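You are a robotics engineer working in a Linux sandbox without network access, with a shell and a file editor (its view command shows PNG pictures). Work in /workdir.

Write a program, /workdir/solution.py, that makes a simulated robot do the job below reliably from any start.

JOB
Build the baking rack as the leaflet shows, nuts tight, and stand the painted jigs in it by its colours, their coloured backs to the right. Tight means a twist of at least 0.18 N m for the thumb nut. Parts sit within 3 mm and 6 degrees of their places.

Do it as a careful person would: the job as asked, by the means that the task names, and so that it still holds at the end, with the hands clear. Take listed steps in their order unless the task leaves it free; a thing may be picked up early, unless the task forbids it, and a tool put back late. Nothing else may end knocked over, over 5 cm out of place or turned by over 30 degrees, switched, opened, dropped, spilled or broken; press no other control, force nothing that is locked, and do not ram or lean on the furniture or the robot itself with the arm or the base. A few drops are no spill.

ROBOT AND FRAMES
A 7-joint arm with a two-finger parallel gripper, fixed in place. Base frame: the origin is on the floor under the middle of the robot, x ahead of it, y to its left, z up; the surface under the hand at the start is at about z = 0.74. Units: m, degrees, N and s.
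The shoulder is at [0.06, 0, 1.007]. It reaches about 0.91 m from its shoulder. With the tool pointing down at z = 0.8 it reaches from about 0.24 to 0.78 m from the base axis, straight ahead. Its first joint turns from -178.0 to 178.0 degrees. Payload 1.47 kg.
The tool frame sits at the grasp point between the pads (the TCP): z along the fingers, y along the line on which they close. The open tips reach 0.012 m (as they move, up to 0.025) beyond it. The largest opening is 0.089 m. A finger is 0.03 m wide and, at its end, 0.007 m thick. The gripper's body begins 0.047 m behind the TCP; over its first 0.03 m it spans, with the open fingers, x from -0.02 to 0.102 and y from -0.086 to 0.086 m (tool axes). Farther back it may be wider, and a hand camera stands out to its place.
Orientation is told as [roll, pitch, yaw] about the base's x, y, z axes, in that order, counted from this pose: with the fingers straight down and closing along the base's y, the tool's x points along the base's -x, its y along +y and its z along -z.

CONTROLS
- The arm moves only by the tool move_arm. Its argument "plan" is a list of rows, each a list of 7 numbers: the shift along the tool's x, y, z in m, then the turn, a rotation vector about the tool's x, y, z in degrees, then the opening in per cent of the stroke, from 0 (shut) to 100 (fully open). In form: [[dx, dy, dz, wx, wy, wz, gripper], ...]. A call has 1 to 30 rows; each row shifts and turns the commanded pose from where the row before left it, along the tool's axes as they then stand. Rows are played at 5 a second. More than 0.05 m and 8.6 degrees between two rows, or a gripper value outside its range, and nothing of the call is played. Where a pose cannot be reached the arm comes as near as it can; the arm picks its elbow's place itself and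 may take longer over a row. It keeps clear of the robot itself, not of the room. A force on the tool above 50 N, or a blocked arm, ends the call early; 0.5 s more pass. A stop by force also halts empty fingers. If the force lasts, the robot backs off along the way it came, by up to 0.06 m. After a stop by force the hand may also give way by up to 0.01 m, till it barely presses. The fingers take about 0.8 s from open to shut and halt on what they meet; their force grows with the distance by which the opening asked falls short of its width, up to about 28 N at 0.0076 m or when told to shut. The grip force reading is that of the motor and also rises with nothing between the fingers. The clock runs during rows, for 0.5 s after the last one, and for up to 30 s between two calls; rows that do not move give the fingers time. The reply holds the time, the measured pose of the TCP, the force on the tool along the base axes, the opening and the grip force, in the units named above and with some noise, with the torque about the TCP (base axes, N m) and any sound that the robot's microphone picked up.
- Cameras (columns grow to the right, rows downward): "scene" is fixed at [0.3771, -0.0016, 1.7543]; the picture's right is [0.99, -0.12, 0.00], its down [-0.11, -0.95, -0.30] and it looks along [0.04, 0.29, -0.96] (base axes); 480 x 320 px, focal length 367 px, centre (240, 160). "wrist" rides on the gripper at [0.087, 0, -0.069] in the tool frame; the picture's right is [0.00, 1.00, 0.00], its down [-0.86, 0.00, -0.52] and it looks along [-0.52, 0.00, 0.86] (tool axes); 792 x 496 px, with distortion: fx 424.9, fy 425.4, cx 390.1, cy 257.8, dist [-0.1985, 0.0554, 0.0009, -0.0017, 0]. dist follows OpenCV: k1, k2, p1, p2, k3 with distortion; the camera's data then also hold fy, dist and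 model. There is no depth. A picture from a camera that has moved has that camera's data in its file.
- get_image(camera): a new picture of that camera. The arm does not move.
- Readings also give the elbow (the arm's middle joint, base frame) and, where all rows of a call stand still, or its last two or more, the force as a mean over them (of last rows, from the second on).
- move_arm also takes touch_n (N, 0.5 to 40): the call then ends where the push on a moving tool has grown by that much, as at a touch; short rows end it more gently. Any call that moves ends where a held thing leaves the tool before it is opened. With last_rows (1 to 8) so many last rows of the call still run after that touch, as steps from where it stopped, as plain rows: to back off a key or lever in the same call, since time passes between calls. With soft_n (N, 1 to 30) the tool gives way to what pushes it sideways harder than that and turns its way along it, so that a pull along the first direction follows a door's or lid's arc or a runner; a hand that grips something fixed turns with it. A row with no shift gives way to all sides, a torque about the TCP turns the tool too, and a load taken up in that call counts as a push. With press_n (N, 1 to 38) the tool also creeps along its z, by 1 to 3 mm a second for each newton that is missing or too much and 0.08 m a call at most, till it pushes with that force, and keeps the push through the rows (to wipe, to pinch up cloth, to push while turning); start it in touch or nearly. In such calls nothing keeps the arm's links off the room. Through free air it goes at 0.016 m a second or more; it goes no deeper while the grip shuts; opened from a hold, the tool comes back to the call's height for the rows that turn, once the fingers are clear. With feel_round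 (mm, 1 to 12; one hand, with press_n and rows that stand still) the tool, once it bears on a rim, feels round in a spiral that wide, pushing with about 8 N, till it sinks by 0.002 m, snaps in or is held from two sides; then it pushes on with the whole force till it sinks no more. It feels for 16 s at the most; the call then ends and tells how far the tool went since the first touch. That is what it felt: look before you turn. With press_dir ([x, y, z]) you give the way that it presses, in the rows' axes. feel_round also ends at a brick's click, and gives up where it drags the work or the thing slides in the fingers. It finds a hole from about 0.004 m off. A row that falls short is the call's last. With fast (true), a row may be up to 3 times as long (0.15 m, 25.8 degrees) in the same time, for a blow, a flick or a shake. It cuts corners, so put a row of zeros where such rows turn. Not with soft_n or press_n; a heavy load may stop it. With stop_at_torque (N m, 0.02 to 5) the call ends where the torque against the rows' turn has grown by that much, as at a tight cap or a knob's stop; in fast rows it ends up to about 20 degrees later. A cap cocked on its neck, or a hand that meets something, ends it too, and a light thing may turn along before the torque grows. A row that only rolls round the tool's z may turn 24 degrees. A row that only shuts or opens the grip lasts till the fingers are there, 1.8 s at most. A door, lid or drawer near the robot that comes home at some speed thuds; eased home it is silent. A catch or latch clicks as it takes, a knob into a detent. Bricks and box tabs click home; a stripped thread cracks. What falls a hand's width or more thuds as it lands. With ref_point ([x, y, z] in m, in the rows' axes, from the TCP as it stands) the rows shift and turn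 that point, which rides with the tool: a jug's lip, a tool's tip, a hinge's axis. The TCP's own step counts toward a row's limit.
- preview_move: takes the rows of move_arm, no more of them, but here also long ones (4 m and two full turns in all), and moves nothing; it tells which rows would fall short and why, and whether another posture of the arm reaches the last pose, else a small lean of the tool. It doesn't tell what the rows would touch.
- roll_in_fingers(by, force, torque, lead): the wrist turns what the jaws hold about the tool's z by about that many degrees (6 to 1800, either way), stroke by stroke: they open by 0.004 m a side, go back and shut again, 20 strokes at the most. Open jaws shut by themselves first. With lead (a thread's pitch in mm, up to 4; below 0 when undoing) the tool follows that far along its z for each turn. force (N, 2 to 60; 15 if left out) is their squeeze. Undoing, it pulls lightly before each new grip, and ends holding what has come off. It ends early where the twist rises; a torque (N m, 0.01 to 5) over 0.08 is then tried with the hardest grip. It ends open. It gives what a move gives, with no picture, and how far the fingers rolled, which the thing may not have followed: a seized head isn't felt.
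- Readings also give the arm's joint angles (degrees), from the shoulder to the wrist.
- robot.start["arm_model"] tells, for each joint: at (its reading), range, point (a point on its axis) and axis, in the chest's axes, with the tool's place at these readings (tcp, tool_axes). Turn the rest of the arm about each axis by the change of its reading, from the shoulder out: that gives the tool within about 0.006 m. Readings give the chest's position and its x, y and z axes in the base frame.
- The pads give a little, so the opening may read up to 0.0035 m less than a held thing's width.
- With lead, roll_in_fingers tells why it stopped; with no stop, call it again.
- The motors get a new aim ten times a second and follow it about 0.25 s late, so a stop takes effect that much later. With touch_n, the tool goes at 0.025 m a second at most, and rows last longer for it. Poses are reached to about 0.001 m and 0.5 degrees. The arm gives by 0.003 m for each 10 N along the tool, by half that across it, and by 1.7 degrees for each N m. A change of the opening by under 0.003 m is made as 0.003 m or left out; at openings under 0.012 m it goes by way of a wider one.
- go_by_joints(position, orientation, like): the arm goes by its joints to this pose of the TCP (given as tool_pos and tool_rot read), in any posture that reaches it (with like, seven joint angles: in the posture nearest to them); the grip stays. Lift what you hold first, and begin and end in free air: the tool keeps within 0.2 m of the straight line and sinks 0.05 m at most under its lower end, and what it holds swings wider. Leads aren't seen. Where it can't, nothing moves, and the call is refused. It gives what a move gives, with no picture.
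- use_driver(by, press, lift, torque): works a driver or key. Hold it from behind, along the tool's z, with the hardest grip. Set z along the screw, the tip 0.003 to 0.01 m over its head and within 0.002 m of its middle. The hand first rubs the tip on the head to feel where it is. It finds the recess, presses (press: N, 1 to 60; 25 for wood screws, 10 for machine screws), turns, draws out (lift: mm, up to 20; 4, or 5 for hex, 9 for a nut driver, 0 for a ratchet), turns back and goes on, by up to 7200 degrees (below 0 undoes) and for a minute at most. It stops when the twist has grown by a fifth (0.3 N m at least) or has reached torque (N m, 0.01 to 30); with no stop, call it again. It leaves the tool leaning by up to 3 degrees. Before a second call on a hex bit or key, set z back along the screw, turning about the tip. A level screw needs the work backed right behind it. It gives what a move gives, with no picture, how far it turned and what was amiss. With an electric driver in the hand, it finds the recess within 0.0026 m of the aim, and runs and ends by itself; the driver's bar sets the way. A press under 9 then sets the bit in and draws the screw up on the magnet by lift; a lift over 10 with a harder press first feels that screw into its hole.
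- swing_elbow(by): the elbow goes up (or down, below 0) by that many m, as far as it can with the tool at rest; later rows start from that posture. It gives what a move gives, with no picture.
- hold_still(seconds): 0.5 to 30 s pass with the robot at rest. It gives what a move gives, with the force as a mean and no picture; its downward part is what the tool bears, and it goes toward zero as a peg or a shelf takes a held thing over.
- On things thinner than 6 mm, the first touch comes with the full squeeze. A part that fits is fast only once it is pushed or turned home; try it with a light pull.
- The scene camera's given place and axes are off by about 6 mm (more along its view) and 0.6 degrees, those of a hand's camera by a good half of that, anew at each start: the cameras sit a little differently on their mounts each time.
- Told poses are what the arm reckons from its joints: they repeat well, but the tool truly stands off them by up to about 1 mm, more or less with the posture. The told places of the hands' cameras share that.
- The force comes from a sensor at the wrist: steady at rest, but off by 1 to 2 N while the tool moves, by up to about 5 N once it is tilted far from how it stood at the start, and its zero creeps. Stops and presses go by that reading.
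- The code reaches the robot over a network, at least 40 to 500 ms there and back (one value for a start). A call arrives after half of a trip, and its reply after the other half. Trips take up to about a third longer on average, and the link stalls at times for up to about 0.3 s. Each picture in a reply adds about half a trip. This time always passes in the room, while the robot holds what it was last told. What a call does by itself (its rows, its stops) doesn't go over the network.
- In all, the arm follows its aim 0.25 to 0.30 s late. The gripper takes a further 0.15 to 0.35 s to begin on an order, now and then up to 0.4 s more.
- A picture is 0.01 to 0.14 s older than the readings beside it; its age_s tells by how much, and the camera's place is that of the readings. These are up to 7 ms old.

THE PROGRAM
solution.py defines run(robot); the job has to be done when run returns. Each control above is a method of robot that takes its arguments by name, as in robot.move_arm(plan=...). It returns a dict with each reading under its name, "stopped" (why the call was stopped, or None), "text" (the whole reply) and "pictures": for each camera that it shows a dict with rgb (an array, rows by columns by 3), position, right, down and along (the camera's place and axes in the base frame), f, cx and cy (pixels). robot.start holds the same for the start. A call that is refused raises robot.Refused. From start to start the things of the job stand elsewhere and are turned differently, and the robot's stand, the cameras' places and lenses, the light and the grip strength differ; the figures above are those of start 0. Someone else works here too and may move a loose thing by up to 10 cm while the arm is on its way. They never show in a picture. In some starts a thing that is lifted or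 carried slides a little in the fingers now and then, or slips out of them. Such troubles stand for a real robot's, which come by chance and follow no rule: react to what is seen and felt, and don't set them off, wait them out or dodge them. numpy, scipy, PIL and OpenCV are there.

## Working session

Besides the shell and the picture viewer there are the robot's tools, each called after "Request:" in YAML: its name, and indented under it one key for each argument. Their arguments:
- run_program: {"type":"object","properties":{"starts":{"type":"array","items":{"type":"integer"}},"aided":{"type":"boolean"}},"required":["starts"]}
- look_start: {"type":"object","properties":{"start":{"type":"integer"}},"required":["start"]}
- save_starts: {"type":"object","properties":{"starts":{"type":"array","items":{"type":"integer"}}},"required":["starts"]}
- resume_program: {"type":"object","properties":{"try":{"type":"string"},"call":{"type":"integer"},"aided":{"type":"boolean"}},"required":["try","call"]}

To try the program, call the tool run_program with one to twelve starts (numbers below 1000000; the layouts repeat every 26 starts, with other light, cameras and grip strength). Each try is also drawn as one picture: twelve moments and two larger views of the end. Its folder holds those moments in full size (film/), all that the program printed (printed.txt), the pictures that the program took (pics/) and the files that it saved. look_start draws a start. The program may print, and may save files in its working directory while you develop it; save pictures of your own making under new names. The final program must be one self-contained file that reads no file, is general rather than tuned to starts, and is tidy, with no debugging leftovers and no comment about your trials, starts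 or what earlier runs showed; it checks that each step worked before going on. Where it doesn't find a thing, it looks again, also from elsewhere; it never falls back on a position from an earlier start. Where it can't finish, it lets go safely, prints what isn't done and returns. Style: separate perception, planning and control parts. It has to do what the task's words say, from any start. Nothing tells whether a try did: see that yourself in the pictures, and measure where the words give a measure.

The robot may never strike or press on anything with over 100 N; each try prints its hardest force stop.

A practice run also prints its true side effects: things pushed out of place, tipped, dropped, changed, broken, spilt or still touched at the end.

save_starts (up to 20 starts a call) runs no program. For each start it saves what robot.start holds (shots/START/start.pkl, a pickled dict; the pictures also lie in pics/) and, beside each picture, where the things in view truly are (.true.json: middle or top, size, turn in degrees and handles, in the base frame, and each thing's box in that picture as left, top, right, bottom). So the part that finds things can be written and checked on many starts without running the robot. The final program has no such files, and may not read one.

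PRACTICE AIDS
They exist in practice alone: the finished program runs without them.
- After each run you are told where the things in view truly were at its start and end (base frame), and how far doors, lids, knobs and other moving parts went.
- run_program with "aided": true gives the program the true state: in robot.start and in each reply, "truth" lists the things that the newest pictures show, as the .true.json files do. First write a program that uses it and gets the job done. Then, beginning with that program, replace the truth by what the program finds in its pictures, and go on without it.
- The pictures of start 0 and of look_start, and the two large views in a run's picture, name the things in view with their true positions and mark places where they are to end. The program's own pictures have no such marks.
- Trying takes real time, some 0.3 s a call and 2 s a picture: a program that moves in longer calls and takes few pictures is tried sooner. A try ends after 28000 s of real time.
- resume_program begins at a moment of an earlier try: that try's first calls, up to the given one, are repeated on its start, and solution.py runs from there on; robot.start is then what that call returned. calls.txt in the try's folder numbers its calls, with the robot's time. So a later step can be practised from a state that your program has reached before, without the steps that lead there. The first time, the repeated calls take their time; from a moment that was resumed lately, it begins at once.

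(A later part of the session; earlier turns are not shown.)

```bash
cd /workdir; cat src/30_labeller.py | cut -c1-220; cat src/35_views.py src/40_search.py
```

```text
# ======================================================================================
# Perception: what each pixel shows
# ======================================================================================

class PixelLabeller:
    """A small U-Net. Its weights are packed in LABELLER_WEIGHTS at the end of this file."""

    WIDTHS = (8, 16, 24, 28, 28)
    HEAD, LABELS = 16, 22

    def __init__(self):
        widths = self.WIDTHS
        sizes = [("first", 27, widths[0])]
        for k in (1, 2, 3, 4):
            sizes += [(f"down{k}", 4 * widths[k - 1], widths[k]),
                      (f"encode{k}", 9 * widths[k], widths[k])]
        for k in (3, 2, 1):
            sizes += [(f"up{k}", widths[k + 1], widths[k]), (f"decode{k}", 9 * widths[k], widths[k])]
        sizes += [("spread", widths[1], 4 * self.HEAD), ("detail", widths[0], self.HEAD),
                  ("last", self.HEAD, self.LABELS)]
        data, at, self.layers = base64.b85decode("".join(LABELLER_WEIGHTS.split())), 0, {}
        for name, inputs, outputs in sizes:
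            steps = np.frombuffer(data, np.int8, inputs * outputs, at).reshape(inputs, outputs)
            scale, bias = np.frombuffer(data, "<f2", 2 * outputs, at + steps.size).reshape(2, -1)
            self.layers[name] = steps * scale.astype(np.float32), bias.astype(np.float32)
            at += steps.size + 4 * outputs

    def mix(self, x, name):
        weights, bias = self.layers[name]
        return (x.reshape(-1, x.shape[2]) @ weights + bias).reshape(*x.shape[:2], -1)

    def convolve(self, x, name):
        weights, bias = self.layers[name]
        height, width, depth = x.shape
        x = np.pad(x, ((1, 1), (1, 1), (0, 0)))
        rows = np.concatenate([x[:, k:k + width] for k in range(3)], axis=2).reshape(-1, 3 * depth)
        parts = (rows[k * width:(k + height) * width] @ part
                 for k, part in enumerate(weights.reshape(3, 3 * depth, -1)))
        return sum(parts, bias).reshape(height, width, -1)

    def block(self, x, name):
        x = np.maximum(x, 0)
        return np.maximum(x + self.convolve(x, name), 0)

    def __call__(self, rgb):
        """The two likeliest labels of each pixel (as bit numbers), and the share of the first."""
        height, width = rgb.shape[:2]
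        padded = np.pad(rgb, ((0, -height % 16), (0, -width % 16), (0, 0)), "edge")
        red, green, blue = np.log(padded.astype(np.float32) + 16).transpose(2, 0, 1)
        x = np.dstack([(red + green + blue) / 2 - 6.9, 2 * (red - blue) - 0.5,
                       3 * (2 * green - red - blue)])
        levels = [np.maximum(self.convolve(x, "first"), 0)]
        for k in (1, 2, 3, 4):
            x = levels[-1]
            x = np.concatenate([x[i::2, j::2] for i in (0, 1) for j in (0, 1)], axis=2)
            levels.append(self.block(self.mix(x, f"down{k}"), f"encode{k}"))
        x = levels[4]
        for k in (3, 2, 1):
            x = self.block(self.mix(x, f"up{k}").repeat(2, 0).repeat(2, 1) + levels[k], f"decode{k}")

        result = np.zeros((3, *padded.shape[:2]), np.uint8)
        for top in range(0, len(x), 8):
            rows = slice(2 * top, 2 * top + 16)
            band = self.mix(x[top:top + 8], "spread").reshape(8, -1, 2, 2 * self.HEAD)
            band = band.transpose(0, 2, 1, 3).reshape(16, -1, self.HEAD)
            scores = self.mix(np.maximum(band + self.mix(levels[0][rows], "detail"), 0), "last")
            first = scores.argmax(axis=2)[..., None]
            best = np.take_along_axis(scores, first, 2)
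            np.put_along_axis(scores, first, -np.inf, 2)
            second = scores.argmax(axis=2)[..., None]
            share = 255 / (1 + np.exp(np.take_along_axis(scores, second, 2) - best))
            result[:, rows] = first[..., 0], second[..., 0], share[..., 0]
        return result[:, :height, :width]


# ======================================================================================
# Perception: pictures and the fitting of models to them
# ======================================================================================

def told_tool_pose(reading):
    turn = Rotation.from_euler("xyz", reading["tool_rot"], degrees=True).as_matrix()
    return pose(turn @ TOOL_DOWN, reading["tool_pos"])


def told_camera_pose(picture):
    return pose(axes_from(picture["along"], picture["right"]), picture["position"])


class WristCamera:
    """The lens, the told place on the hand, and how far the camera truly sits off that place."""

    def __init__(self, start):
        picture = start["pictures"]["wrist"]
        self.size = np.array(picture["rgb"].shape[1::-1])
        self.focal = np.array([picture["f"], picture.get("fy", picture["f"])])
        self.centre = np.array([picture["cx"], picture["cy"]])
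        self.distortion = np.array(picture.get("dist", np.zeros(5)), float)
        self.mount = inverse(told_tool_pose(start)) @ told_camera_pose(picture)
        self.correction = np.eye(4)
        self.labeller = PixelLabeller()

    def project(self, points):
        """The pixels of points in the camera's frame, and whether they lie in the picture."""
        k1, k2, p1, p2, k3 = self.distortion
        depth = np.maximum(points[..., 2], 1e-3)
        x, y = points[..., 0] / depth, points[..., 1] / depth
        square = np.minimum(x * x + y * y, 4)
        scale = 1 + square * (k1 + square * (k2 + square * k3))
        u = (x * scale + 2 * p1 * x * y + p2 * (square + 2 * x * x)) * self.focal[0] + self.centre[0]
        v = (y * scale + p1 * (square + 2 * y * y) + 2 * p2 * x * y) * self.focal[1] + self.centre[1]
        inside = (depth > 0.03) & (u > 3) & (v > 3) & (u < self.size[0] - 4) & (v < self.size[1] - 4)
        return np.stack([u, v], axis=-1), inside

    def ray(self, pixel):
        matrix = np.array([[self.focal[0], 0, self.centre[0]], [0, self.focal[1], self.centre[1]],
                           [0, 0, 1]])
        flat = cv2.undistortPoints(np.array([[pixel]], float), matrix, self.distortion)
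        return np.append(flat.ravel(), 1)


class View:
    """One labelled picture."""

    def __init__(self, camera, picture):
        self.camera = camera
        self.told = told_camera_pose(picture)
        self.tool = self.told @ inverse(camera.mount)
        self.labels = camera.labeller(picture["rgb"])

    @property
    def pose(self):
        return self.told @ self.camera.correction

    @property
    def eye(self):
        return self.pose[:3, 3]

    def project(self, points):
        return self.camera.project(apply(inverse(self.pose), points))

    def region(self, labels):
        """Where the picture shows one of the labels."""
        return ((labels >> np.arange(32)) & 1).astype(np.uint8)[self.labels[0]]

    def label_at(self, pixels):
        column, row = np.moveaxis(np.clip(pixels + 0.5, 0, self.camera.size - 1).astype(int), -1, 0)
        return 1 << self.labels[0][row, column].astype(int)

    def belief(self, labels, pixels):
        """How likely it is that these places, between pixels too, show one of the labels."""
        pixels = np.clip(pixels, 0, self.camera.size - 1.001)
        corner = pixels.astype(int)
        part, total = pixels - corner, 0
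        for i, j in itertools.product((0, 1), repeat=2):
            first, second, share = self.labels[:, corner[..., 1] + j, corner[..., 0] + i]
            value = ((labels >> first) & 1) * share + ((labels >> second) & 1) * (255 - share)
            total = total + value * np.abs((1 - i - part[..., 0]) * (1 - j - part[..., 1]))
        return total / 255

    def unhidden(self, points, boxes):
        """The pixels of the points, and which of them neither a block nor a finger hides."""
        pixels, seen = self.project(points)
        seen &= self.label_at(pixels) != FINGER
        for place, half in boxes:
            start, ends = apply(inverse(place), self.eye), apply(inverse(place), points)
            step = np.where(np.abs(ends - start) < 1e-9, 1e-9, ends - start)
            inner = half - 1 * MM
            low, high = (-inner - start) / step, (inner - start) / step
            enter, leave = np.minimum(low, high).max(axis=-1), np.maximum(low, high).min(axis=-1)
            seen &= ~((enter < leave) & (enter < 1) & (leave > 0))
        return pixels, seen


@dataclass
class Evidence:
    """How the edges in the pictures bear on a pose."""
    normal: np.ndarray = field(default_factory=lambda: np.zeros((6, 6)))    # of least squares
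    pull: np.ndarray = field(default_factory=lambda: np.zeros(6))
    seen: float = 0                               # edge samples in plain view
    support: float = 0                            # those that were found, less those refuted

    def __add__(self, other):
        return Evidence(self.normal + other.normal, self.pull + other.pull, self.seen + other.seen,
                        self.support + other.support)

    @property
    def quality(self):
        return self.support / (self.seen + 5)


def gather_evidence(view, shape, place, reach, boxes=()):
    """Looks for each edge of the shape up to `reach` pixels to either side of its place."""
    points, tangents, inward, labels = shape.outline(apply(inverse(place), view.eye))
    points, tangents, inward = apply(place, points), tangents @ place[:3, :3].T, inward @ place[:3, :3].T
    if shape is OPEN_FINGERS:
        pixels, seen = view.project(points)
    else:
        pixels, seen = view.unhidden(points, boxes)
    if not seen.any():
        return Evidence()
    points, pixels, labels = points[seen], pixels[seen], labels[seen]
    nudges = np.stack([tangents[seen], inward[seen], *np.tile(np.eye(3)[:, None], (1, len(points), 1))])
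    moves = (view.project(points + 1e-5 * nudges)[0] - pixels) / 1e-5
    outward = unit(moves[0] @ np.array([[0, 1], [-1, 0]]))
    outward *= np.where((outward * moves[1]).sum(axis=1) > 0, -1, 1)[:, None]

    steps = np.arange(-reach - 2, reach + 3)
    line = pixels[:, None] + outward[:, None] * steps[:, None]
    belief = view.belief(labels[:, None], line)
    signal = np.where((labels == WIRE)[:, None], 3 * np.gradient(belief, axis=1), 2 * belief - 1)
    before, after = signal[:, 1:-2], signal[:, 2:-1]
    strength = np.minimum(np.maximum(before, signal[:, :-3]), -np.minimum(after, signal[:, 3:]))
    crossing = (before > 0) & (after <= 0) & (strength > 0.2)
    if shape is not OPEN_FINGERS:
        crossing &= view.label_at(line[:, 3:]) != FINGER
    offsets = np.where(crossing, steps[1:-2] + before / np.maximum(before - after, 1e-6), 1e3)
    nearest = np.arange(len(points)), np.abs(offsets).argmin(axis=1)
    offset, strength = offsets[nearest], np.clip(strength[nearest], 0, 1) * crossing[nearest]

    slope = (moves[2:] * outward).sum(axis=2).T
    jacobian = np.hstack([slope, np.cross(points - place[:3, 3], slope)])
    weight = 0.2 * strength / (1 + (3 * offset / reach) ** 2) ** 2
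    found = np.abs(offset) < np.maximum(1.3, 0.6 * MM * np.linalg.norm(slope, axis=1))
    refuted = ~found & (belief[:, reach] < 0.5) & (labels != WIRE)
    return Evidence(jacobian.T @ (jacobian * weight[:, None]), jacobian.T @ (weight * offset),
                    len(points), found.sum() - 0.5 * refuted.sum())


def trust(shift, turn, axes=np.eye(3)):
    """The weight of a belief about a pose that is good to these spreads along and about the axes."""
    spreads = np.concatenate([np.broadcast_to(shift, 3), np.radians(np.broadcast_to(turn, 3))])
    both = np.kron(np.eye(2), axes)
    return both @ np.diag(spreads ** -2.0) @ both.T


def offset_between(place, origin):
    return np.concatenate([place[:3, 3] - origin[:3, 3], rotvec(place[:3, :3] @ origin[:3, :3].T)])


def stepped(place, step):
    return pose(twist(step)[:3, :3] @ place[:3, :3], place[:3, 3] + step[:3])


LOOSELY = trust(8 * MM, 20)
LEVEL = trust((15 * MM, 15 * MM, 1.5 * MM), (0.2, 0.2, 10))


def fit(views, shape, start, prior=LOOSELY, reaches=(8, 6, 4, 3, 3), boxes=(), weights=None):
    """The pose near `start` at which the shape's edges meet those in the views, and the evidence."""
    place, evidence = start, Evidence()
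    for reach in reaches:
        parts = [gather_evidence(view, shape, place, reach, boxes) for view in views]
        evidence = sum(parts, Evidence())
        shares = np.ones(len(views)) if weights is None else weights
        normal = sum((share * part.normal for share, part in zip(shares, parts)), prior)
        pull = sum((share * part.pull for share, part in zip(shares, parts)),
                   -prior @ offset_between(place, start))
        place = stepped(place, np.linalg.solve(normal, pull))
    return place, evidence


def calibrate(camera, views, things, reaches):
    """Finds how the camera truly sits on the hand, from the open fingers and from large things."""
    starts, size = [thing.pose for thing in things], 6 + 6 * len(things)
    mount_prior = trust(10 * MM, 0.6 if things else 0.01)
    for reach in reaches:
        normal, pull = np.zeros((size, size)), np.zeros(size)
        normal[:6, :6] = mount_prior
        pull[:6] = -mount_prior @ offset_between(camera.correction, np.eye(4))
        for view in views:
            sights = [(OPEN_FINGERS, view.tool, 0)]
            sights += [(thing.shape, thing.pose, 6 + 6 * k) for k, thing in enumerate(things)]
            for shape, place, column in sights:
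                evidence = gather_evidence(view, shape, place, reach)
                axes = view.told[:3, :3]
                effect = np.zeros((6, size))      # on the thing's place as the camera sees it
                effect[:, :6] = -np.kron(np.eye(2), axes)
                effect[:3, 3:6] = -np.cross(axes.T, place[:3, 3] - view.eye).T
                if column:
                    effect[:, column:column + 6] = np.eye(6)
                share = 1 if column else 1 / len(views)
                normal += share * effect.T @ evidence.normal @ effect
                pull += share * effect.T @ evidence.pull
        for k, (thing, start) in enumerate(zip(things, starts)):
            span = slice(6 + 6 * k, 12 + 6 * k)
            normal[span, span] += LEVEL
            pull[span] -= LEVEL @ offset_between(thing.pose, start)
        step = np.linalg.solve(normal, pull).reshape(-1, 6)
        camera.correction = stepped(camera.correction, step[0])
        for thing, own in zip(things, step[1:]):
            thing.pose = stepped(thing.pose, own)


# ======================================================================================
# Perception: finding things
# ======================================================================================

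NOMINAL_TABLE_HEIGHT = 0.74
GOOD_FIT = 0.35                                   # the least quality of a fit that counts as found


class PlanMap:
    """How far the views agree that a level plane shows some labels: from -1 (no) to 1 (yes)."""

    CELL = 3 * MM

    def __init__(self, views, labels, height, centre, radius):
        steps = np.arange(-radius, radius, self.CELL)
        self.origin = np.array([centre[0] - radius, centre[1] - radius, height])
        points = self.origin + np.dstack([*np.meshgrid(steps + radius, steps + radius),
                                          np.zeros((len(steps),) * 2)])
        total = weights = 0
        for view in views:
            pixels, seen = view.unhidden(points, ())
            total = total + seen * np.where(view.label_at(pixels) & labels, 1, -1)
            weights = weights + seen
        self.values = (total / (weights + 0.1)).astype(np.float32)

    def cell(self, point):
        column, row = np.round((point - self.origin)[:2] / self.CELL).astype(int)
        return np.clip(row, 0, len(self.values) - 1), np.clip(column, 0, len(self.values) - 1)

    def take_rectangle(self, length, width):
        """The pose and score of the best rectangle of that size, which then leaves the map."""
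        size, best = len(self.values), (-np.inf,)
        inner = tuple(int(side / self.CELL / 2) * 2 + 1 for side in (length, width))
        outer = (inner[0] + 6, inner[1] + 6)
        for yaw in np.arange(0, 180, 2.0):
            turn = cv2.getRotationMatrix2D((size / 2, size / 2), yaw, 1)
            turned = cv2.warpAffine(self.values, turn, (size, size))
            inside, both = (cv2.boxFilter(turned, -1, box, normalize=False) for box in (inner, outer))
            scores = inside / np.prod(inner) - 0.3 * (both - inside) / (np.prod(outer) - np.prod(inner))
            _, score, _, at = cv2.minMaxLoc(scores)
            if score > best[0]:
                best = score, yaw, cv2.invertAffineTransform(turn) @ (*at, 1)
        score, yaw, at = best
        corners = cv2.boxPoints((tuple(at), inner, yaw))
        cv2.fillConvexPoly(self.values, np.round(corners).astype(np.int32), -0.5)
        return flat_pose(*(self.origin + self.CELL * np.append(at, 0)), yaw), score


# The labels, height, length and width of the top by which a large thing is found.
TOPS = {STAND: (PLATE, 0.008, 0.25, 0.125), BAR: (BAR_TOP | HOLE, 0.028, 0.236, 0.018),
        HOLDER: (HOLDER_TOP | HOLE, 0.03, 0.22, 0.086), PEG_BOARD: (WOOD, 0.012, 0.229, 0.106),
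        OTHER_BOARD: (WOOD, 0.012, 0.251, 0.128), LEAFLET: (PAPER, 0.005, 0.43, 0.04)}


def find_large(views, shape, table, centre, radius, tries=2):
    """The places of this shape on the table within `radius` of `centre`, the best fit first."""
    labels, height, length, width = TOPS[shape]
    plan = PlanMap(views, labels, table + height, centre, radius + length / 2)
    found = []
    for _ in range(tries):
        top, score = plan.take_rectangle(length, width)
        if score < 0.1:
            break
        foot = shifted(top, -height * Z)
        turns = {STAND: (0, 180), LEAFLET: (0, 180), BAR: (0,)}.get(shape, (90,))
        lead = -0.02 * Y if shape is LEAFLET else np.zeros(3)
        fits = [fit(views, shape, foot @ pose(rot(Z, turn)) @ pose(p=lead), LEVEL, (16, 10, 6, 4, 3))
                for turn in turns]
        place, evidence = max(fits, key=lambda result: result[1].support)
        if evidence.quality > GOOD_FIT and distance(place[:2, 3], centre[:2]) < radius:
            found.append((evidence.quality, Thing(shape, place, views=list(views))))
    return [thing for _, thing in sorted(found, key=lambda pair: -pair[0])]


def match_faces(views, shape, turns, places, boxes):
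    """For many poses at once: how much of the surface falls on pixels with its labels."""
    points = np.einsum("nij,kj->nki", turns, shape.marks) + places[:, None]
    normals = np.einsum("nij,kj->nki", turns, shape.mark_normals)
    scores = np.zeros(len(turns))
    for view in views:
        if view.unhidden(places[:1], boxes)[1][0]:
            pixels, seen = view.project(points)
            labels = view.label_at(pixels)
            worth = np.select([labels & shape.mark_labels != 0, labels & (shape.body | FINGER) != 0],
                              [1, 0.1], -1)
            facing = np.maximum(normals @ unit(view.eye - places[0]), 0)
            scores += (worth * facing * seen).sum(axis=1)
    return scores


def search_pose(views, shape, point, boxes):
    """Finds the pose of a small part of which only a point within it is known."""
    rng = np.random.default_rng(0)
    anchor = JIG_HEAD if shape is JIG else np.zeros(3)
    turns = Rotation.random(700 if shape is JIG else 250, rng).as_matrix()
    anchors = np.tile(point, (len(turns), 1))
    if shape is LONG_SPACER:
        anchors[1:] += turns[1:, :, 2] * rng.uniform(-0.02, 0.02, (len(turns) - 1, 1))
    for spread in (1, 0.7, 0.45, 0.3, 0):
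        scores = match_faces(views[:4], shape, turns, anchors - turns @ anchor, boxes)
        best = []
        for k in np.argsort(-scores)[:200]:
            axes = slice(None) if shape is JIG else slice(2, 3)
            if all(np.abs(turns[k] - turns[j])[:, axes].max() > 0.25 for j in best):
                best.append(k)
            if len(best) == 8:
                break
        if spread:
            jitter = rng.normal(size=(len(best), 40, 6)) * spread
            jitter[:, 0] = 0
            anchors = (anchors[best, None] + 3.5 * MM * jitter[..., :3]).reshape(-1, 3)
            turns = (Rotation.from_rotvec(0.25 * jitter[..., 3:].reshape(-1, 3)).as_matrix()
                     @ np.repeat(turns[best], 40, axis=0))
    fits = [fit(views, shape, pose(turns[k], anchors[k] - turns[k] @ anchor), boxes=boxes)
            for k in best[:3]]
    return max(fits, key=lambda result: result[1].support)


def nearest_views(views, point, boxes, count=6):
    showing = [view for view in views if view.unhidden(point[None], boxes)[1][0]]
    return sorted(showing, key=lambda view: distance(view.eye, point))[:count]


def jig_colour(views, place):
    points = apply(place, JIG.marks[JIG.mark_labels == PAINT])
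    labels = np.concatenate([view.label_at(view.project(points)[0]) for view in views])
    return max(COLOURS, key=lambda name: np.count_nonzero(labels == COLOURS[name]))


def cover(mask, view, thing):
    """Marks the pixels that a small part accounts for."""
    pixels, seen = view.project(apply(thing.pose, thing.shape.points[::2]))
    if seen.any():
        hull = cv2.convexHull(np.round(pixels).astype(np.int32))
        cv2.fillConvexPoly(mask, hull, 1)
        cv2.polylines(mask, [hull], True, 1, 5)


KINDS = ((BRASS | BRASS_END, (LONG_SPACER, SHORT_SPACER)), (KNURL | NUT_TOP, (NUT,)),
         (PAINT | BELLY | EYE, (JIG,)))


def unexplained(view, labels, things):
    """Per pixel: 1 where it shows the labels, -1 where not, 0 where a known small part is."""
    known = np.zeros(view.labels.shape[1:], np.uint8)
    for thing in things:
        if thing.shape in SMALL_PARTS:
            cover(known, view, thing)
    region = cv2.morphologyEx(view.region(labels), cv2.MORPH_CLOSE, np.ones((9, 9), np.uint8))
    return np.where(known, 0, 2 * region.astype(np.int8) - 1).astype(np.int8)


def blob_rays(view, votes, table):
    """Points at all likely heights on the rays through the unexplained blobs of one view."""
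    solid = cv2.morphologyEx((votes > 0).astype(np.uint8), cv2.MORPH_OPEN, np.ones((5, 5), np.uint8))
    _, _, stats, centroids = cv2.connectedComponentsWithStats(solid)
    heights = table + np.arange(0.005, 0.115, 0.003)
    rays = [view.pose[:3, :3] @ view.camera.ray(centroid)
            for centroid, area in zip(centroids[1:], stats[1:, cv2.CC_STAT_AREA]) if area > 60]
    return [view.eye + ray * ((heights - view.eye[2]) / ray[2])[:, None] for ray in rays if ray[2] < 0]


def discover(views, things, table, allowed):
    """The small parts in the views that are not among `things`; `allowed` tests their places."""
    boxes = [box for thing in things for box in thing.boxes]
    found = []
    for labels, shapes in KINDS:
        refuted = []
        for _ in range(30):
            votes = [unexplained(view, labels, things + found) for view in views]
            rays = [ray for view, vote in zip(views, votes) for ray in blob_rays(view, vote, table)]
            if not rays:
                break
            points = np.vstack(rays)
            ayes = noes = 0
            for view, vote in zip(views, votes):
                pixels, seen = view.unhidden(points, boxes)
                soft = cv2.blur(vote.astype(np.float32), (13, 13))
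                value = seen * cv2.remap(soft, pixels[None].astype(np.float32), None, 0)[0]
                ayes, noes = ayes + np.maximum(value, 0), noes + np.maximum(-value, 0)
            scores = np.where(allowed(points) & (ayes > 1.2), (ayes - 2 * noes) / (ayes + noes + 1), 0)
            for point in refuted:
                scores[np.linalg.norm(points - point, axis=1) < 0.015] = 0
            if scores.max() < 0.15:
                break
            point = points[scores.argmax()]
            near = nearest_views(views, point, boxes)
            fits = [(shape, *search_pose(near, shape, point, boxes)) for shape in shapes]
            shape, place, evidence = max(fits, key=lambda result: result[2].support)
            thing = Thing(shape, place, jig_colour(near, place) if shape is JIG else "", near)
            apart = all(distance(thing.centre, other.centre) > 0.008 for other in things + found
                        if other.shape in SMALL_PARTS)
            if evidence.quality > GOOD_FIT and apart:
                found.append(thing)
            else:
                refuted.append(point)
    return found
```

```bash
cd /workdir; cat src/50_reach.py src/55_grasps.py
```

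```text
# ======================================================================================
# Planning: where the arm can be
# ======================================================================================

class Kinematics:
    """The arm's joints, from the model that the robot gives. All methods take many postures."""

    FREE = [0, 1, 3, 4, 5, 6]                     # the third joint is chosen, not solved for

    def __init__(self, start):
        model = start["arm_model"]
        chest = pose(np.array(start["chest axes"]).T, start["chest position"])
        self.home, self.limits = np.array(model["at"]), np.array(model["range"])
        self.points = apply(chest, model["point"])
        self.axes = unit(model["axis"]) @ chest[:3, :3].T
        self.tool = chest @ pose(axes_from(model["tool_axes"][2], model["tool_axes"][0]), model["tcp"])
        self.shoulder = self.points[1]
        self.known_postures = {}
        self.span = distance(self.points[1], self.points[3]) + distance(self.points[3], self.points[5])

    def forward(self, postures):
        """The tool's poses, and a point on each joint's axis and its direction."""
        angles = np.radians(postures - self.home)[..., None, None]
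        skews = np.cross(np.eye(3), self.axes[:, None])
        steps = np.tile(np.eye(4), (len(postures), 7, 1, 1))
        steps[..., :3, :3] += np.sin(angles) * skews + (1 - np.cos(angles)) * (skews @ skews)
        steps[..., :3, 3] = self.points - (steps[..., :3, :3] @ self.points[..., None])[..., 0]
        for k in range(1, 7):
            steps[:, k] = steps[:, k - 1] @ steps[:, k]
        points = (steps[..., :3, :3] @ self.points[..., None])[..., 0] + steps[..., :3, 3]
        return steps[:, 6] @ self.tool, points, (steps[..., :3, :3] @ self.axes[..., None])[..., 0]

    def solve(self, target, seeds, rounds=22):
        """The postures near the seeds that put the tool on the target, and which of them do."""
        postures = np.array(seeds, float)
        for _ in range(rounds):
            tools, points, axes = self.forward(postures)
            turn = target[:3, :3] @ tools[:, :3, :3].transpose(0, 2, 1)
            angle = np.arccos(np.clip((np.einsum("nii->n", turn) - 1) / 2, -1, 1))
            turn = unit((turn - turn.transpose(0, 2, 1))[:, (2, 0, 1), (1, 2, 0)]) * angle[:, None]
            error = np.hstack([target[:3, 3] - tools[:, :3, 3], 0.25 * turn])
            slopes = np.dstack([np.cross(axes, tools[:, None, :3, 3] - points), 0.25 * axes])[:, self.FREE]
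            if np.abs(error).max() < 0.02 * MM:
                break
            step = np.linalg.solve(slopes @ slopes.transpose(0, 2, 1) + 1e-4 * np.eye(6),
                                   slopes @ error[..., None])[..., 0]
            step *= np.minimum(1, 0.5 / (np.abs(step).max(axis=1, keepdims=True) + 1e-9))
            postures[:, self.FREE] += np.degrees(step)
            postures = (postures + 180) % 360 - 180
        valid = (np.linalg.norm(error, axis=1) < 0.5 * MM) & (self.slack(postures).min(axis=1) > 3)
        return postures, valid

    def slack(self, postures):
        return np.minimum(postures - self.limits[:, 0], self.limits[:, 1] - postures)

    def tool_at(self, posture):
        return self.forward(posture[None])[0][0]

    def postures_near(self, target):
        """As `postures`, but for any target close to this one."""
        key = (*np.round(target[:3, :3] * 8).ravel(), *np.round(target[:3, 3] / 0.025))
        if key not in self.known_postures:
            self.known_postures[key] = self.postures(target)[:4]
        return self.known_postures[key]

    def postures(self, target):
        """Postures that reach the target, each with a cost, the easiest first."""
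        if distance(apply(target, (0, 0, -0.247)), self.shoulder) > self.span + 0.076:
            return []
        bearing = heading(target[:3, 3] - self.shoulder)
        seeds = [(bearing - swivel / 2, 15, swivel, 95, roll, bend, spin)
                 for swivel in (0, 30, -30, 60, -60)
                 for roll, bend in ((0, 70), (80, 60), (-80, 60), (0, -30)) for spin in (-90, 90)]
        postures, valid = self.solve(target, seeds)
        postures = postures[valid][np.unique(np.round(postures[valid] / 3), axis=0, return_index=True)[1]]
        costs = ((postures[:, 2] / 60) ** 2 + (postures[:, 4] / 90) ** 2 + (postures[:, 6] / 200) ** 2
                 + (np.maximum(0, 1 - self.slack(postures) / 25) ** 2).sum(axis=1) * 3
                 + np.maximum(0, 1 - postures[:, 3] / 45) * 3 + (postures[:, 1] < -60) * 2)
        return [(costs[k], postures[k]) for k in np.argsort(costs)]

    def undersides(self, postures):
        """Points on the underside of the links beyond the upper arm."""
        _, points, axes = self.forward(postures)
        elbow, wrist = points[:, 3], points[:, 5]
        balls = [elbow + share * (wrist - elbow) for share in (0, 0.2, 0.4)]
        balls += [wrist - back * axes[:, 4] for back in (0.05, 0.1, 0.16, 0.22)]
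        balls += [wrist + side * axes[:, 5] for side in (-0.025, 0.025)]
        ball = np.vstack([circle(60, 0, count=10), circle(44, -44, count=8), [(0, 0, -62)]]) * MM
        return (np.stack(balls, axis=1)[:, :, None] + ball).reshape(-1, 3)


def block_points(blocks, spacing):
    """Points all over blocks that are given by their x, y and z ranges in millimetres."""
    points = []
    for ranges in np.reshape(blocks, (-1, 3, 2)):
        steps = [np.linspace(low, high, int(abs(high - low) / spacing) + 2) for low, high in ranges]
        grid = np.stack(np.meshgrid(*steps), axis=-1).reshape(-1, 3)
        points.append(grid[(grid[..., None] == ranges).any(axis=(1, 2))] * MM)
    return np.vstack(points)


@dataclass
class Hand:
    """Points on the hand, in the tool's frame: close together on the fingers, fewer on the rest."""
    corners: np.ndarray
    fingers: np.ndarray
    rest: np.ndarray

    def holding(self, points):
        return Hand(self.corners, self.fingers, np.vstack([self.rest, thinned(points, 8 * MM)]))

    def lowest(self, tool):
        return min(apply(tool, points)[:, 2].min() for points in (self.corners, self.rest))


@functools.lru_cache(64)
def hand_between(narrow, wide, margin=0):
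    """The hand with its fingers anywhere between two openings, `margin` millimetres stouter."""
    inner, outer = narrow / 2 / MM, wide / 2 / MM + margin
    tip, root = fingertip(narrow) / MM, fingertip(wide) / MM
    rest = [(-23, 23, -52, 52, -80, -36), (-38, 38, -52, 52, -150, -72),                 # body
            (-57, -30, -19, 19, -112, -73), (-43, 43, -43, 43, -292, -145),
            (76, 112, -22, 22, -94, -56), (32, 92, -19, 19, -125, -87),                  # camera
            (-18, 18, -outer - 45, outer + 45, -90, root - 53)]                          # linkage
    pads, fingers = [], []
    for side in (1, -1):
        pads.append((-15 - margin, 15 + margin, side * inner, side * (outer + 7.6), root - 38, tip))
        fingers += [(-11 - margin, 11 + margin, side * (inner + 7), side * (outer + 13), root - 38, root - 14),
                    (-19 - margin, 19 + margin, side * (inner + 2), side * (outer + 25), root - 56, root - 35)]
    return Hand(block_points(pads + fingers, 100),
                np.vstack([block_points(pads, 3.5), block_points(fingers, 6)]), block_points(rest, 14))


ROBOT_FOOT = Shape("robot's foot").block(75, 75, 300, 330, 0).finish(8)


class Terrain:
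    """The height of all things, seen from above. What is clear of it can be reached from above."""

    SIZE = 2000                                   # cells of a millimetre, round the robot

    def __init__(self, things, table, robot):
        self.origin = robot[:2] - self.SIZE * MM / 2
        foot = Thing(ROBOT_FOOT, pose(p=(*robot[:2], table)))
        points = np.vstack([thing.skin for thing in [*things, foot]])
        heights = np.full(self.SIZE ** 2, table, np.float32)
        np.maximum.at(heights, self.cells(points), points[:, 2].astype(np.float32))
        self.fine, self.coarse = (
            cv2.dilate(heights.reshape(self.SIZE, -1), cv2.getStructuringElement(cv2.MORPH_ELLIPSE, size))
            .ravel() for size in ((4, 4), (15, 15)))

    def cells(self, points):
        index = np.clip((points[..., :2] - self.origin) / MM, 0, self.SIZE - 1).astype(np.int32)
        return index[..., 1] * self.SIZE + index[..., 0]

    def height_at(self, points):
        return self.fine[self.cells(points)]

    def gaps(self, poses, points, heights):
        """For each pose, the least height of the points over the terrain."""
        placed = points @ poses[:, :3, :3].transpose(0, 2, 1) + poses[:, None, :3, 3]
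        return (placed[..., 2] - heights[self.cells(placed)]).min(axis=1, initial=1)

    def clears(self, tools, hand, gap=0.0):
        """For each pose of the tool, whether the hand is clear of everything."""
        left = np.arange(len(tools))
        for points, heights, least in ((hand.corners, self.fine, 0), (hand.rest, self.coarse, 3 * MM),
                                       (hand.fingers, self.fine, 0)):
            left = left[self.gaps(tools[left], points, heights) > least + gap]
        return np.isin(np.arange(len(tools)), left)


TRAVEL_HEIGHT = 0.145         # over the table, of the lowest point of the hand and of what it holds


@dataclass
class Station:
    """A pose of the tool, and a free pose above it with the posture for that."""
    tool: np.ndarray
    above: np.ndarray
    posture: np.ndarray
    cost: float
    opening: float = 0.0


class Reach:
    """Finds postures and routes among a fixed set of things."""

    def __init__(self, kinematics, things, table):
        self.kinematics, self.table = kinematics, table
        self.terrain = Terrain(things, table, kinematics.shoulder)

    def links_clear(self, postures):
        points = self.kinematics.undersides(np.array(postures))
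        return self.terrain.gaps(np.eye(4)[None], points, self.terrain.coarse)[0] > 0

    def station(self, tool, hand):
        """How to come straight down to this pose from the travel height; None if there is no way."""
        rise = max(0.0, self.table + TRAVEL_HEIGHT - hand.lowest(tool))
        for cost, posture in self.kinematics.postures_near(tool):
            way = [posture]
            for share in (0, 0.3, 0.65, 1):
                solved, valid = self.kinematics.solve(shifted(tool, share * rise * Z), way[-1:], 7)
                if not valid[0] or np.abs(solved[0] - way[-1]).max() > 45:
                    break
                way.append(solved[0])
            else:
                if self.links_clear(way[1:]):
                    return Station(tool, shifted(tool, rise * Z), way[-1], cost)
        return None

    def sweep_clear(self, start, end, hand):
        """Whether the arm may turn all its joints evenly from one posture to the other."""
        postures = np.linspace(start, end, int(np.abs(end - start).max() / 3) + 3)
        tools = self.kinematics.forward(postures)[0]
        gaps = self.terrain.gaps(tools, hand.rest, self.terrain.coarse)
        lows = np.array([hand.lowest(tool) for tool in tools])
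        return (gaps.min() > min(0.03, gaps[0] - 0.004, gaps[-1] - 0.004)
                and lows.min() > min(self.table + TRAVEL_HEIGHT, lows[0], lows[-1]) - 0.012
                and self.links_clear(postures[1:-1]))

    def route(self, start, end, hand):
        """The postures to pass on the way from `start` to `end`; None if no way is clear."""
        if self.sweep_clear(start, end, hand):
            return [end]
        lifts = []
        for posture in (start, end):
            tool = self.kinematics.tool_at(posture)
            inward = unit((self.kinematics.shoulder - tool[:3, 3]) * (1, 1, 0))
            inward *= np.clip(distance(tool[:2, 3], self.kinematics.shoulder[:2]) - 0.42, -0.05, 0.1)
            for up in (0.05, 0.13):
                solved, valid = self.kinematics.solve(shifted(tool, inward + up * Z), [posture])
                lifts.append(list(solved[valid]))
        middle = (start + end) / 2
        middle[1:6] = (-5, 0, 100, 0, 80)
        options = [lifts[0], lifts[2], lifts[0] + lifts[2], lifts[1] + lifts[3], [middle],
                   lifts[1] + [middle], [middle] + lifts[3], lifts[1] + [middle] + lifts[3]]
        for option in options:
            way = [start, *option, end]
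            if all(self.sweep_clear(a, b, hand) for a, b in zip(way, way[1:])):
                return way[1:]
        return None
# ======================================================================================
# Planning: grasps, transfers and drags
# ======================================================================================

JIG_EDGES = rot(Y, 9)         # x runs across a jig's head from its belly to its back

# Where the part's point may lie on the pads: across them and back from their tips, in millimetres.
PAD_POINTS = np.array([(0, 12), (0, 8), (0, 6.2), (0, 5), (0, 4)] + [
    (side * across, back) for across, back in ((6, 8), (9, 5.5), (10.5, 4.3), (11.6, 3.3), (8, 3.5))
    for side in (1, -1)])

# How much more than a part's width the fingers open, the room around them in millimetres, the cost.
FINGER_ROOM = ((4.5 * MM, 0, 2.2), (9 * MM, 0, 0.7), (9 * MM, 3, 0.0))


@dataclass
class Grasp:
    hold: np.ndarray          # the tool's pose in the frame of the part
    width: float              # of the part between the pads
    cost: float = 0.0
    square: bool = False      # along the part's axis, which passes through the TCP
    family: tuple = ()        # grasps of one family differ only by a symmetry of the part


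def pinches(thing):
    """The ways to pinch a part: its point between the pads, the line on which they close, the
    direction of the fingers at no lean, its width there, and a name."""
    shape, up = thing.shape, thing.pose[2, :3]
    if shape is BAR:
        return [(np.array([x, 0, 19]) * MM, side * Y, -Z, BAR_WIDTH * MM, (x, side))
                for x in (0, 15, -15, 30, -30, 45, -45) for side in (1, -1)]
    if shape is JIG:
        across = JIG_EDGES[:, 0]
        if abs(across @ up) < 0.3:
            across = unit(across - (across @ up) * up)
        along = axes_from(across, -JIG_EDGES[:, 2])[:, 0]
        return [pinch for side in (1, -1) for pinch in (
            (JIG_HEAD, side * Y, JIG_IN_SLOT[:3, :3].T @ -Z, JIG_THICKNESS * MM, ("flanks", side)),
            (np.array([-4.6, 0, 22]) * MM, side * across, along, 21.5 * MM, ("edges", side)))]
    first = heading(up) + 90 if abs(up[2]) < 0.9999 else 0
    if shape is NUT:
        points, width = [(2.7, -1)], NUT_WIDTH
    else:
        heights = (shape.length / 2 - 6, 0) if shape is SHORT_SPACER else (17, 8, 0)
        points, width = [(end * height, -end) for height in heights for end in (1, -1)], SPACER_WIDTH
    return [(height * MM * Z, direction(first + turn), way * Z, width * MM, (height, way))
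            for height, way in points for turn in range(0, 360, 15)]


def tilt_cost(drop):
    """The cost of a hand whose fingers point down by this share of their length."""
    tilt = np.degrees(np.arccos(np.clip(drop, -1, 1)))
    return np.where(tilt < 93, 0.6 * (tilt / 45) ** 2, np.inf)


def all_grasps(thing, terrain):
    """The grasps of a part at which the fingertips have room."""
    grasps = []
    across, back = PAD_POINTS.T
    pad_costs = 0.25 * np.maximum(0, 8 - np.minimum(back, 15 - abs(across))) + 0.03 * abs(across) - 0.02 * back
    leans = {BAR: (0,), NUT: range(-165, 181, 15)}.get(thing.shape, range(-105, 106, 15))
    for point, closing, ahead, width, name in pinches(thing):
        slope = np.degrees(abs(np.arcsin(np.clip(thing.pose[2, :3] @ closing, -1, 1))))
        if slope > 40:
            continue
        spots = np.column_stack([across * MM, 0 * across, fingertip(width) - back * MM])
        cost = slope / 15 + (abs(point[0]) / 0.02 if thing.shape is BAR else 0)
        for lean in leans:
            along = rot(closing, lean) @ ahead
            drop = -thing.pose[2, :3] @ along
            if drop < 0.1:
                continue
            holds = np.tile(pose(np.column_stack([np.cross(closing, along), closing, along])), (len(spots), 1, 1))
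            holds[:, :3, 3] = point - spots @ holds[0, :3, :3].T
            gaps = terrain.gaps(thing.pose @ holds, hand_between(width, width).corners, terrain.fine)
            costs = pad_costs + cost + tilt_cost(drop)
            grasps += [Grasp(holds[k], width, costs[k], lean == 0 and across[k] == 0, (name, lean, k))
                       for k in np.flatnonzero(gaps > 0)]
    return grasps


def way_out(tool):
    """The direction nearest to straight up in which the open fingers slide off a part."""
    return unit(Z - tool[:3, 1] * tool[2, 1])


@dataclass
class Goal:
    """A pose for a part. It begins to go onto its studs or into its slot `depth` above that pose."""
    pose: np.ndarray
    cost: float = 0.0
    base: Thing = None        # what it goes onto or into, other than the table
    depth: float = 0.0
    final: bool = False


@dataclass
class Transfer:
    part: Thing
    grasp: Grasp
    pick: Station
    goal: Goal
    place: Station
    cost: float


@dataclass
class Drag:
    """The shut fingers press on the part and slide it over the table."""
    part: Thing
    press: Station
    shift: np.ndarray
    cost: float


class Planner:
    """Plans how to move one part among the other things."""

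    def __init__(self, kinematics, part, others, table):
        self.part = part
        self.reach = Reach(kinematics, others, table)
        self.terrain = self.reach.terrain

    def grasps(self):
        return all_grasps(self.part, self.terrain)

    def room(self, tools, width):
        """For each pose of the tool: the cost of its want of room, and how far the fingers open."""
        costs, openings = np.full(len(tools), np.inf), np.zeros(len(tools))
        left = np.arange(len(tools))
        for play, margin, cost in FINGER_ROOM:
            left = left[self.terrain.clears(tools[left], hand_between(width, width + play, margin))]
            costs[left], openings[left] = cost, width + play
        return costs, openings

    def loaded_hand(self, grasp):
        return hand_between(grasp.width, grasp.width).holding(apply(inverse(grasp.hold), self.part.shape.skin))

    def station(self, tool, grasp, limit=np.inf):
        """The station at which the fingers take or leave the part, if it costs less than `limit`."""
        (cost,), (opening,) = self.room(tool[None], grasp.width)
        if cost >= limit or not self.reach.kinematics.postures_near(tool):
            return None
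        station = self.reach.station(tool, self.loaded_hand(grasp))
        if station:
            station.cost, station.opening = station.cost + cost, opening
        return station if station and station.cost < limit else None

    def placing(self, grasp, goals, limit=np.inf):
        """The best of the goals for the part in this grasp, and its station; None if none will do."""
        tools = np.array([goal.pose for goal in goals]).reshape(-1, 4, 4) @ grasp.hold
        costs = [goal.cost for goal in goals] + tilt_cost(-tools[:, 2, 2]) + 3 * np.abs(tools[:, 2, 1])
        usable = np.flatnonzero(costs < limit)
        usable = usable[self.terrain.gaps(tools[usable], hand_between(grasp.width, grasp.width).corners,
                                          self.terrain.fine) > 0]
        best, count = None, 0
        for k in usable[np.argsort(costs[usable], kind="stable")]:
            if costs[k] >= limit - 0.1 or count >= 12:
                break
            station = self.station(tools[k], grasp, limit - costs[k])
            if station:
                station.cost += costs[k]
                best, limit = (goals[k], station), station.cost
            count += best is not None
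        return best

    def transfer(self, goals, square=False, limit=12.0):
        """The cheapest transfer to one of the goals; None if none costs less than `limit`."""
        grasps = [grasp for grasp in self.grasps if grasp.square or not square]
        if not grasps or not goals:
            return None
        kinds = np.unique(np.round([[*goal.pose[2, :3], goal.cost] for goal in goals], 2), axis=0)
        drops = -np.array([grasp.hold[:3, 2] for grasp in grasps]) @ kinds[:, :3].T
        rest = (tilt_cost(drops) + kinds[:, 3]).min(axis=1)
        best, placings, count = None, {}, 0
        for k in np.argsort(rest + [grasp.cost for grasp in grasps], kind="stable"):
            grasp = grasps[k]
            if grasp.cost + rest[k] >= limit - 0.15 or count >= 40:
                break
            if grasp.family in placings:
                rest[k] = placings[grasp.family][1].cost if placings[grasp.family] else np.inf
            if grasp.cost + rest[k] >= limit:
                continue
            pick = self.station(self.part.pose @ grasp.hold, grasp, limit - grasp.cost - rest[k])
            if not pick:
                continue
            if grasp.family not in placings:
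                placings[grasp.family] = self.placing(grasp, goals, limit - grasp.cost)
            count += best is not None
            if placings[grasp.family]:
                goal, place = placings[grasp.family]
                if grasp.cost + pick.cost + place.cost < limit:
                    limit = grasp.cost + pick.cost + place.cost
                    goal = replace(goal, pose=place.tool @ inverse(grasp.hold))
                    best = Transfer(self.part, grasp, pick, goal, place, limit)
        return best

    def free_shifts(self, on_table):
        """The straight shifts by which the part can slide without meeting a thing or an edge."""
        skin, shifts = thinned(self.part.skin, 2 * MM), []
        ground = self.terrain.height_at(self.part.centre)
        lengths = np.arange(0, 0.131, 0.005)
        for angle in range(0, 360, 15):
            way = lengths[:, None] * direction(angle)
            hits = (self.terrain.height_at(skin + way[:, None]) > np.maximum(skin[:, 2], ground) + MM).sum(axis=1)
            level = np.abs(self.terrain.height_at(self.part.centre + way) - ground) < 3 * MM
            passable = np.minimum.accumulate(level & (hits <= np.minimum.accumulate(hits) + 2))
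            shifts += list(way[passable & (hits == 0) & on_table(self.part.centre + way)
                               & (np.arange(len(way)) % 2 == 1)])
        return np.array(shifts).reshape(-1, 3)

    def presses(self):
        """The poses in which the shut fingers bear on the top of the part, with their costs."""
        skin = self.part.skin
        top = np.append(self.part.centre[:2],
                        skin[np.linalg.norm((skin - self.part.centre)[:, :2], axis=1) < 5 * MM, 2].max())
        for lean, spot, cost in ((0, 0, 0), (0, 7, 0.3), (0, -7, 0.3), (0, 11, 0.8), (0, -11, 0.8),
                                 (20, -15, 1.5), (-20, 15, 1.5)):
            for yaw in range(0, 360, 15):
                axes = rot(Z, yaw) @ TOOL_DOWN @ rot(Y, -lean)
                yield pose(axes, top - axes @ (spot * MM, 0, fingertip(0))), cost

    def drag(self, on_table):
        """The best drag to where the part can be pinched from above; None if there is none."""
        shifts = self.free_shifts(on_table)
        bare = all_grasps(self.part, Terrain([], self.terrain.height_at(self.part.centre), np.zeros(3)))
        if not len(shifts) or not bare:
            return None
        samples = {grasp.family[:2]: grasp for grasp in sorted(bare, key=lambda grasp: -grasp.cost)}
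        samples = sorted(samples.values(), key=lambda grasp: grasp.cost)[:14]
        moves = np.array([pose(p=shift) for shift in shifts])
        rooms = np.array([self.room(moves @ self.part.pose @ grasp.hold, grasp.width)[0] for grasp in samples])
        costs = rooms.min(axis=0) + 2 * np.minimum(rooms, 2).mean(axis=0) + 15 * np.linalg.norm(shifts, axis=1)
        tools, press_costs = map(np.array, zip(*self.presses()))
        hand = hand_between(0, 0)
        usable = self.terrain.clears(tools, hand)
        press_costs = press_costs + ~self.terrain.clears(tools, hand_between(0, 0, 3))
        stations = [self.reach.station(tool, hand) for tool in tools[usable]]
        options = sorted(((cost + station.cost, station) for cost, station in zip(press_costs[usable], stations)
                          if station), key=lambda option: option[0])
        best = None
        for k in np.argsort(costs)[:60]:
            path = np.array([pose(p=shift) for shift in np.linspace(0 * shifts[k], shifts[k], 12)])
            for cost, station in options:
                if costs[k] + cost >= (best.cost if best else np.inf):
                    break
                if self.terrain.clears(path @ station.tool, hand).all() and self.reach.kinematics.solve(
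                        path[-1] @ station.tool, [station.posture])[1][0]:
                    best = Drag(self.part, station, shifts[k], costs[k] + cost)
        return best
```

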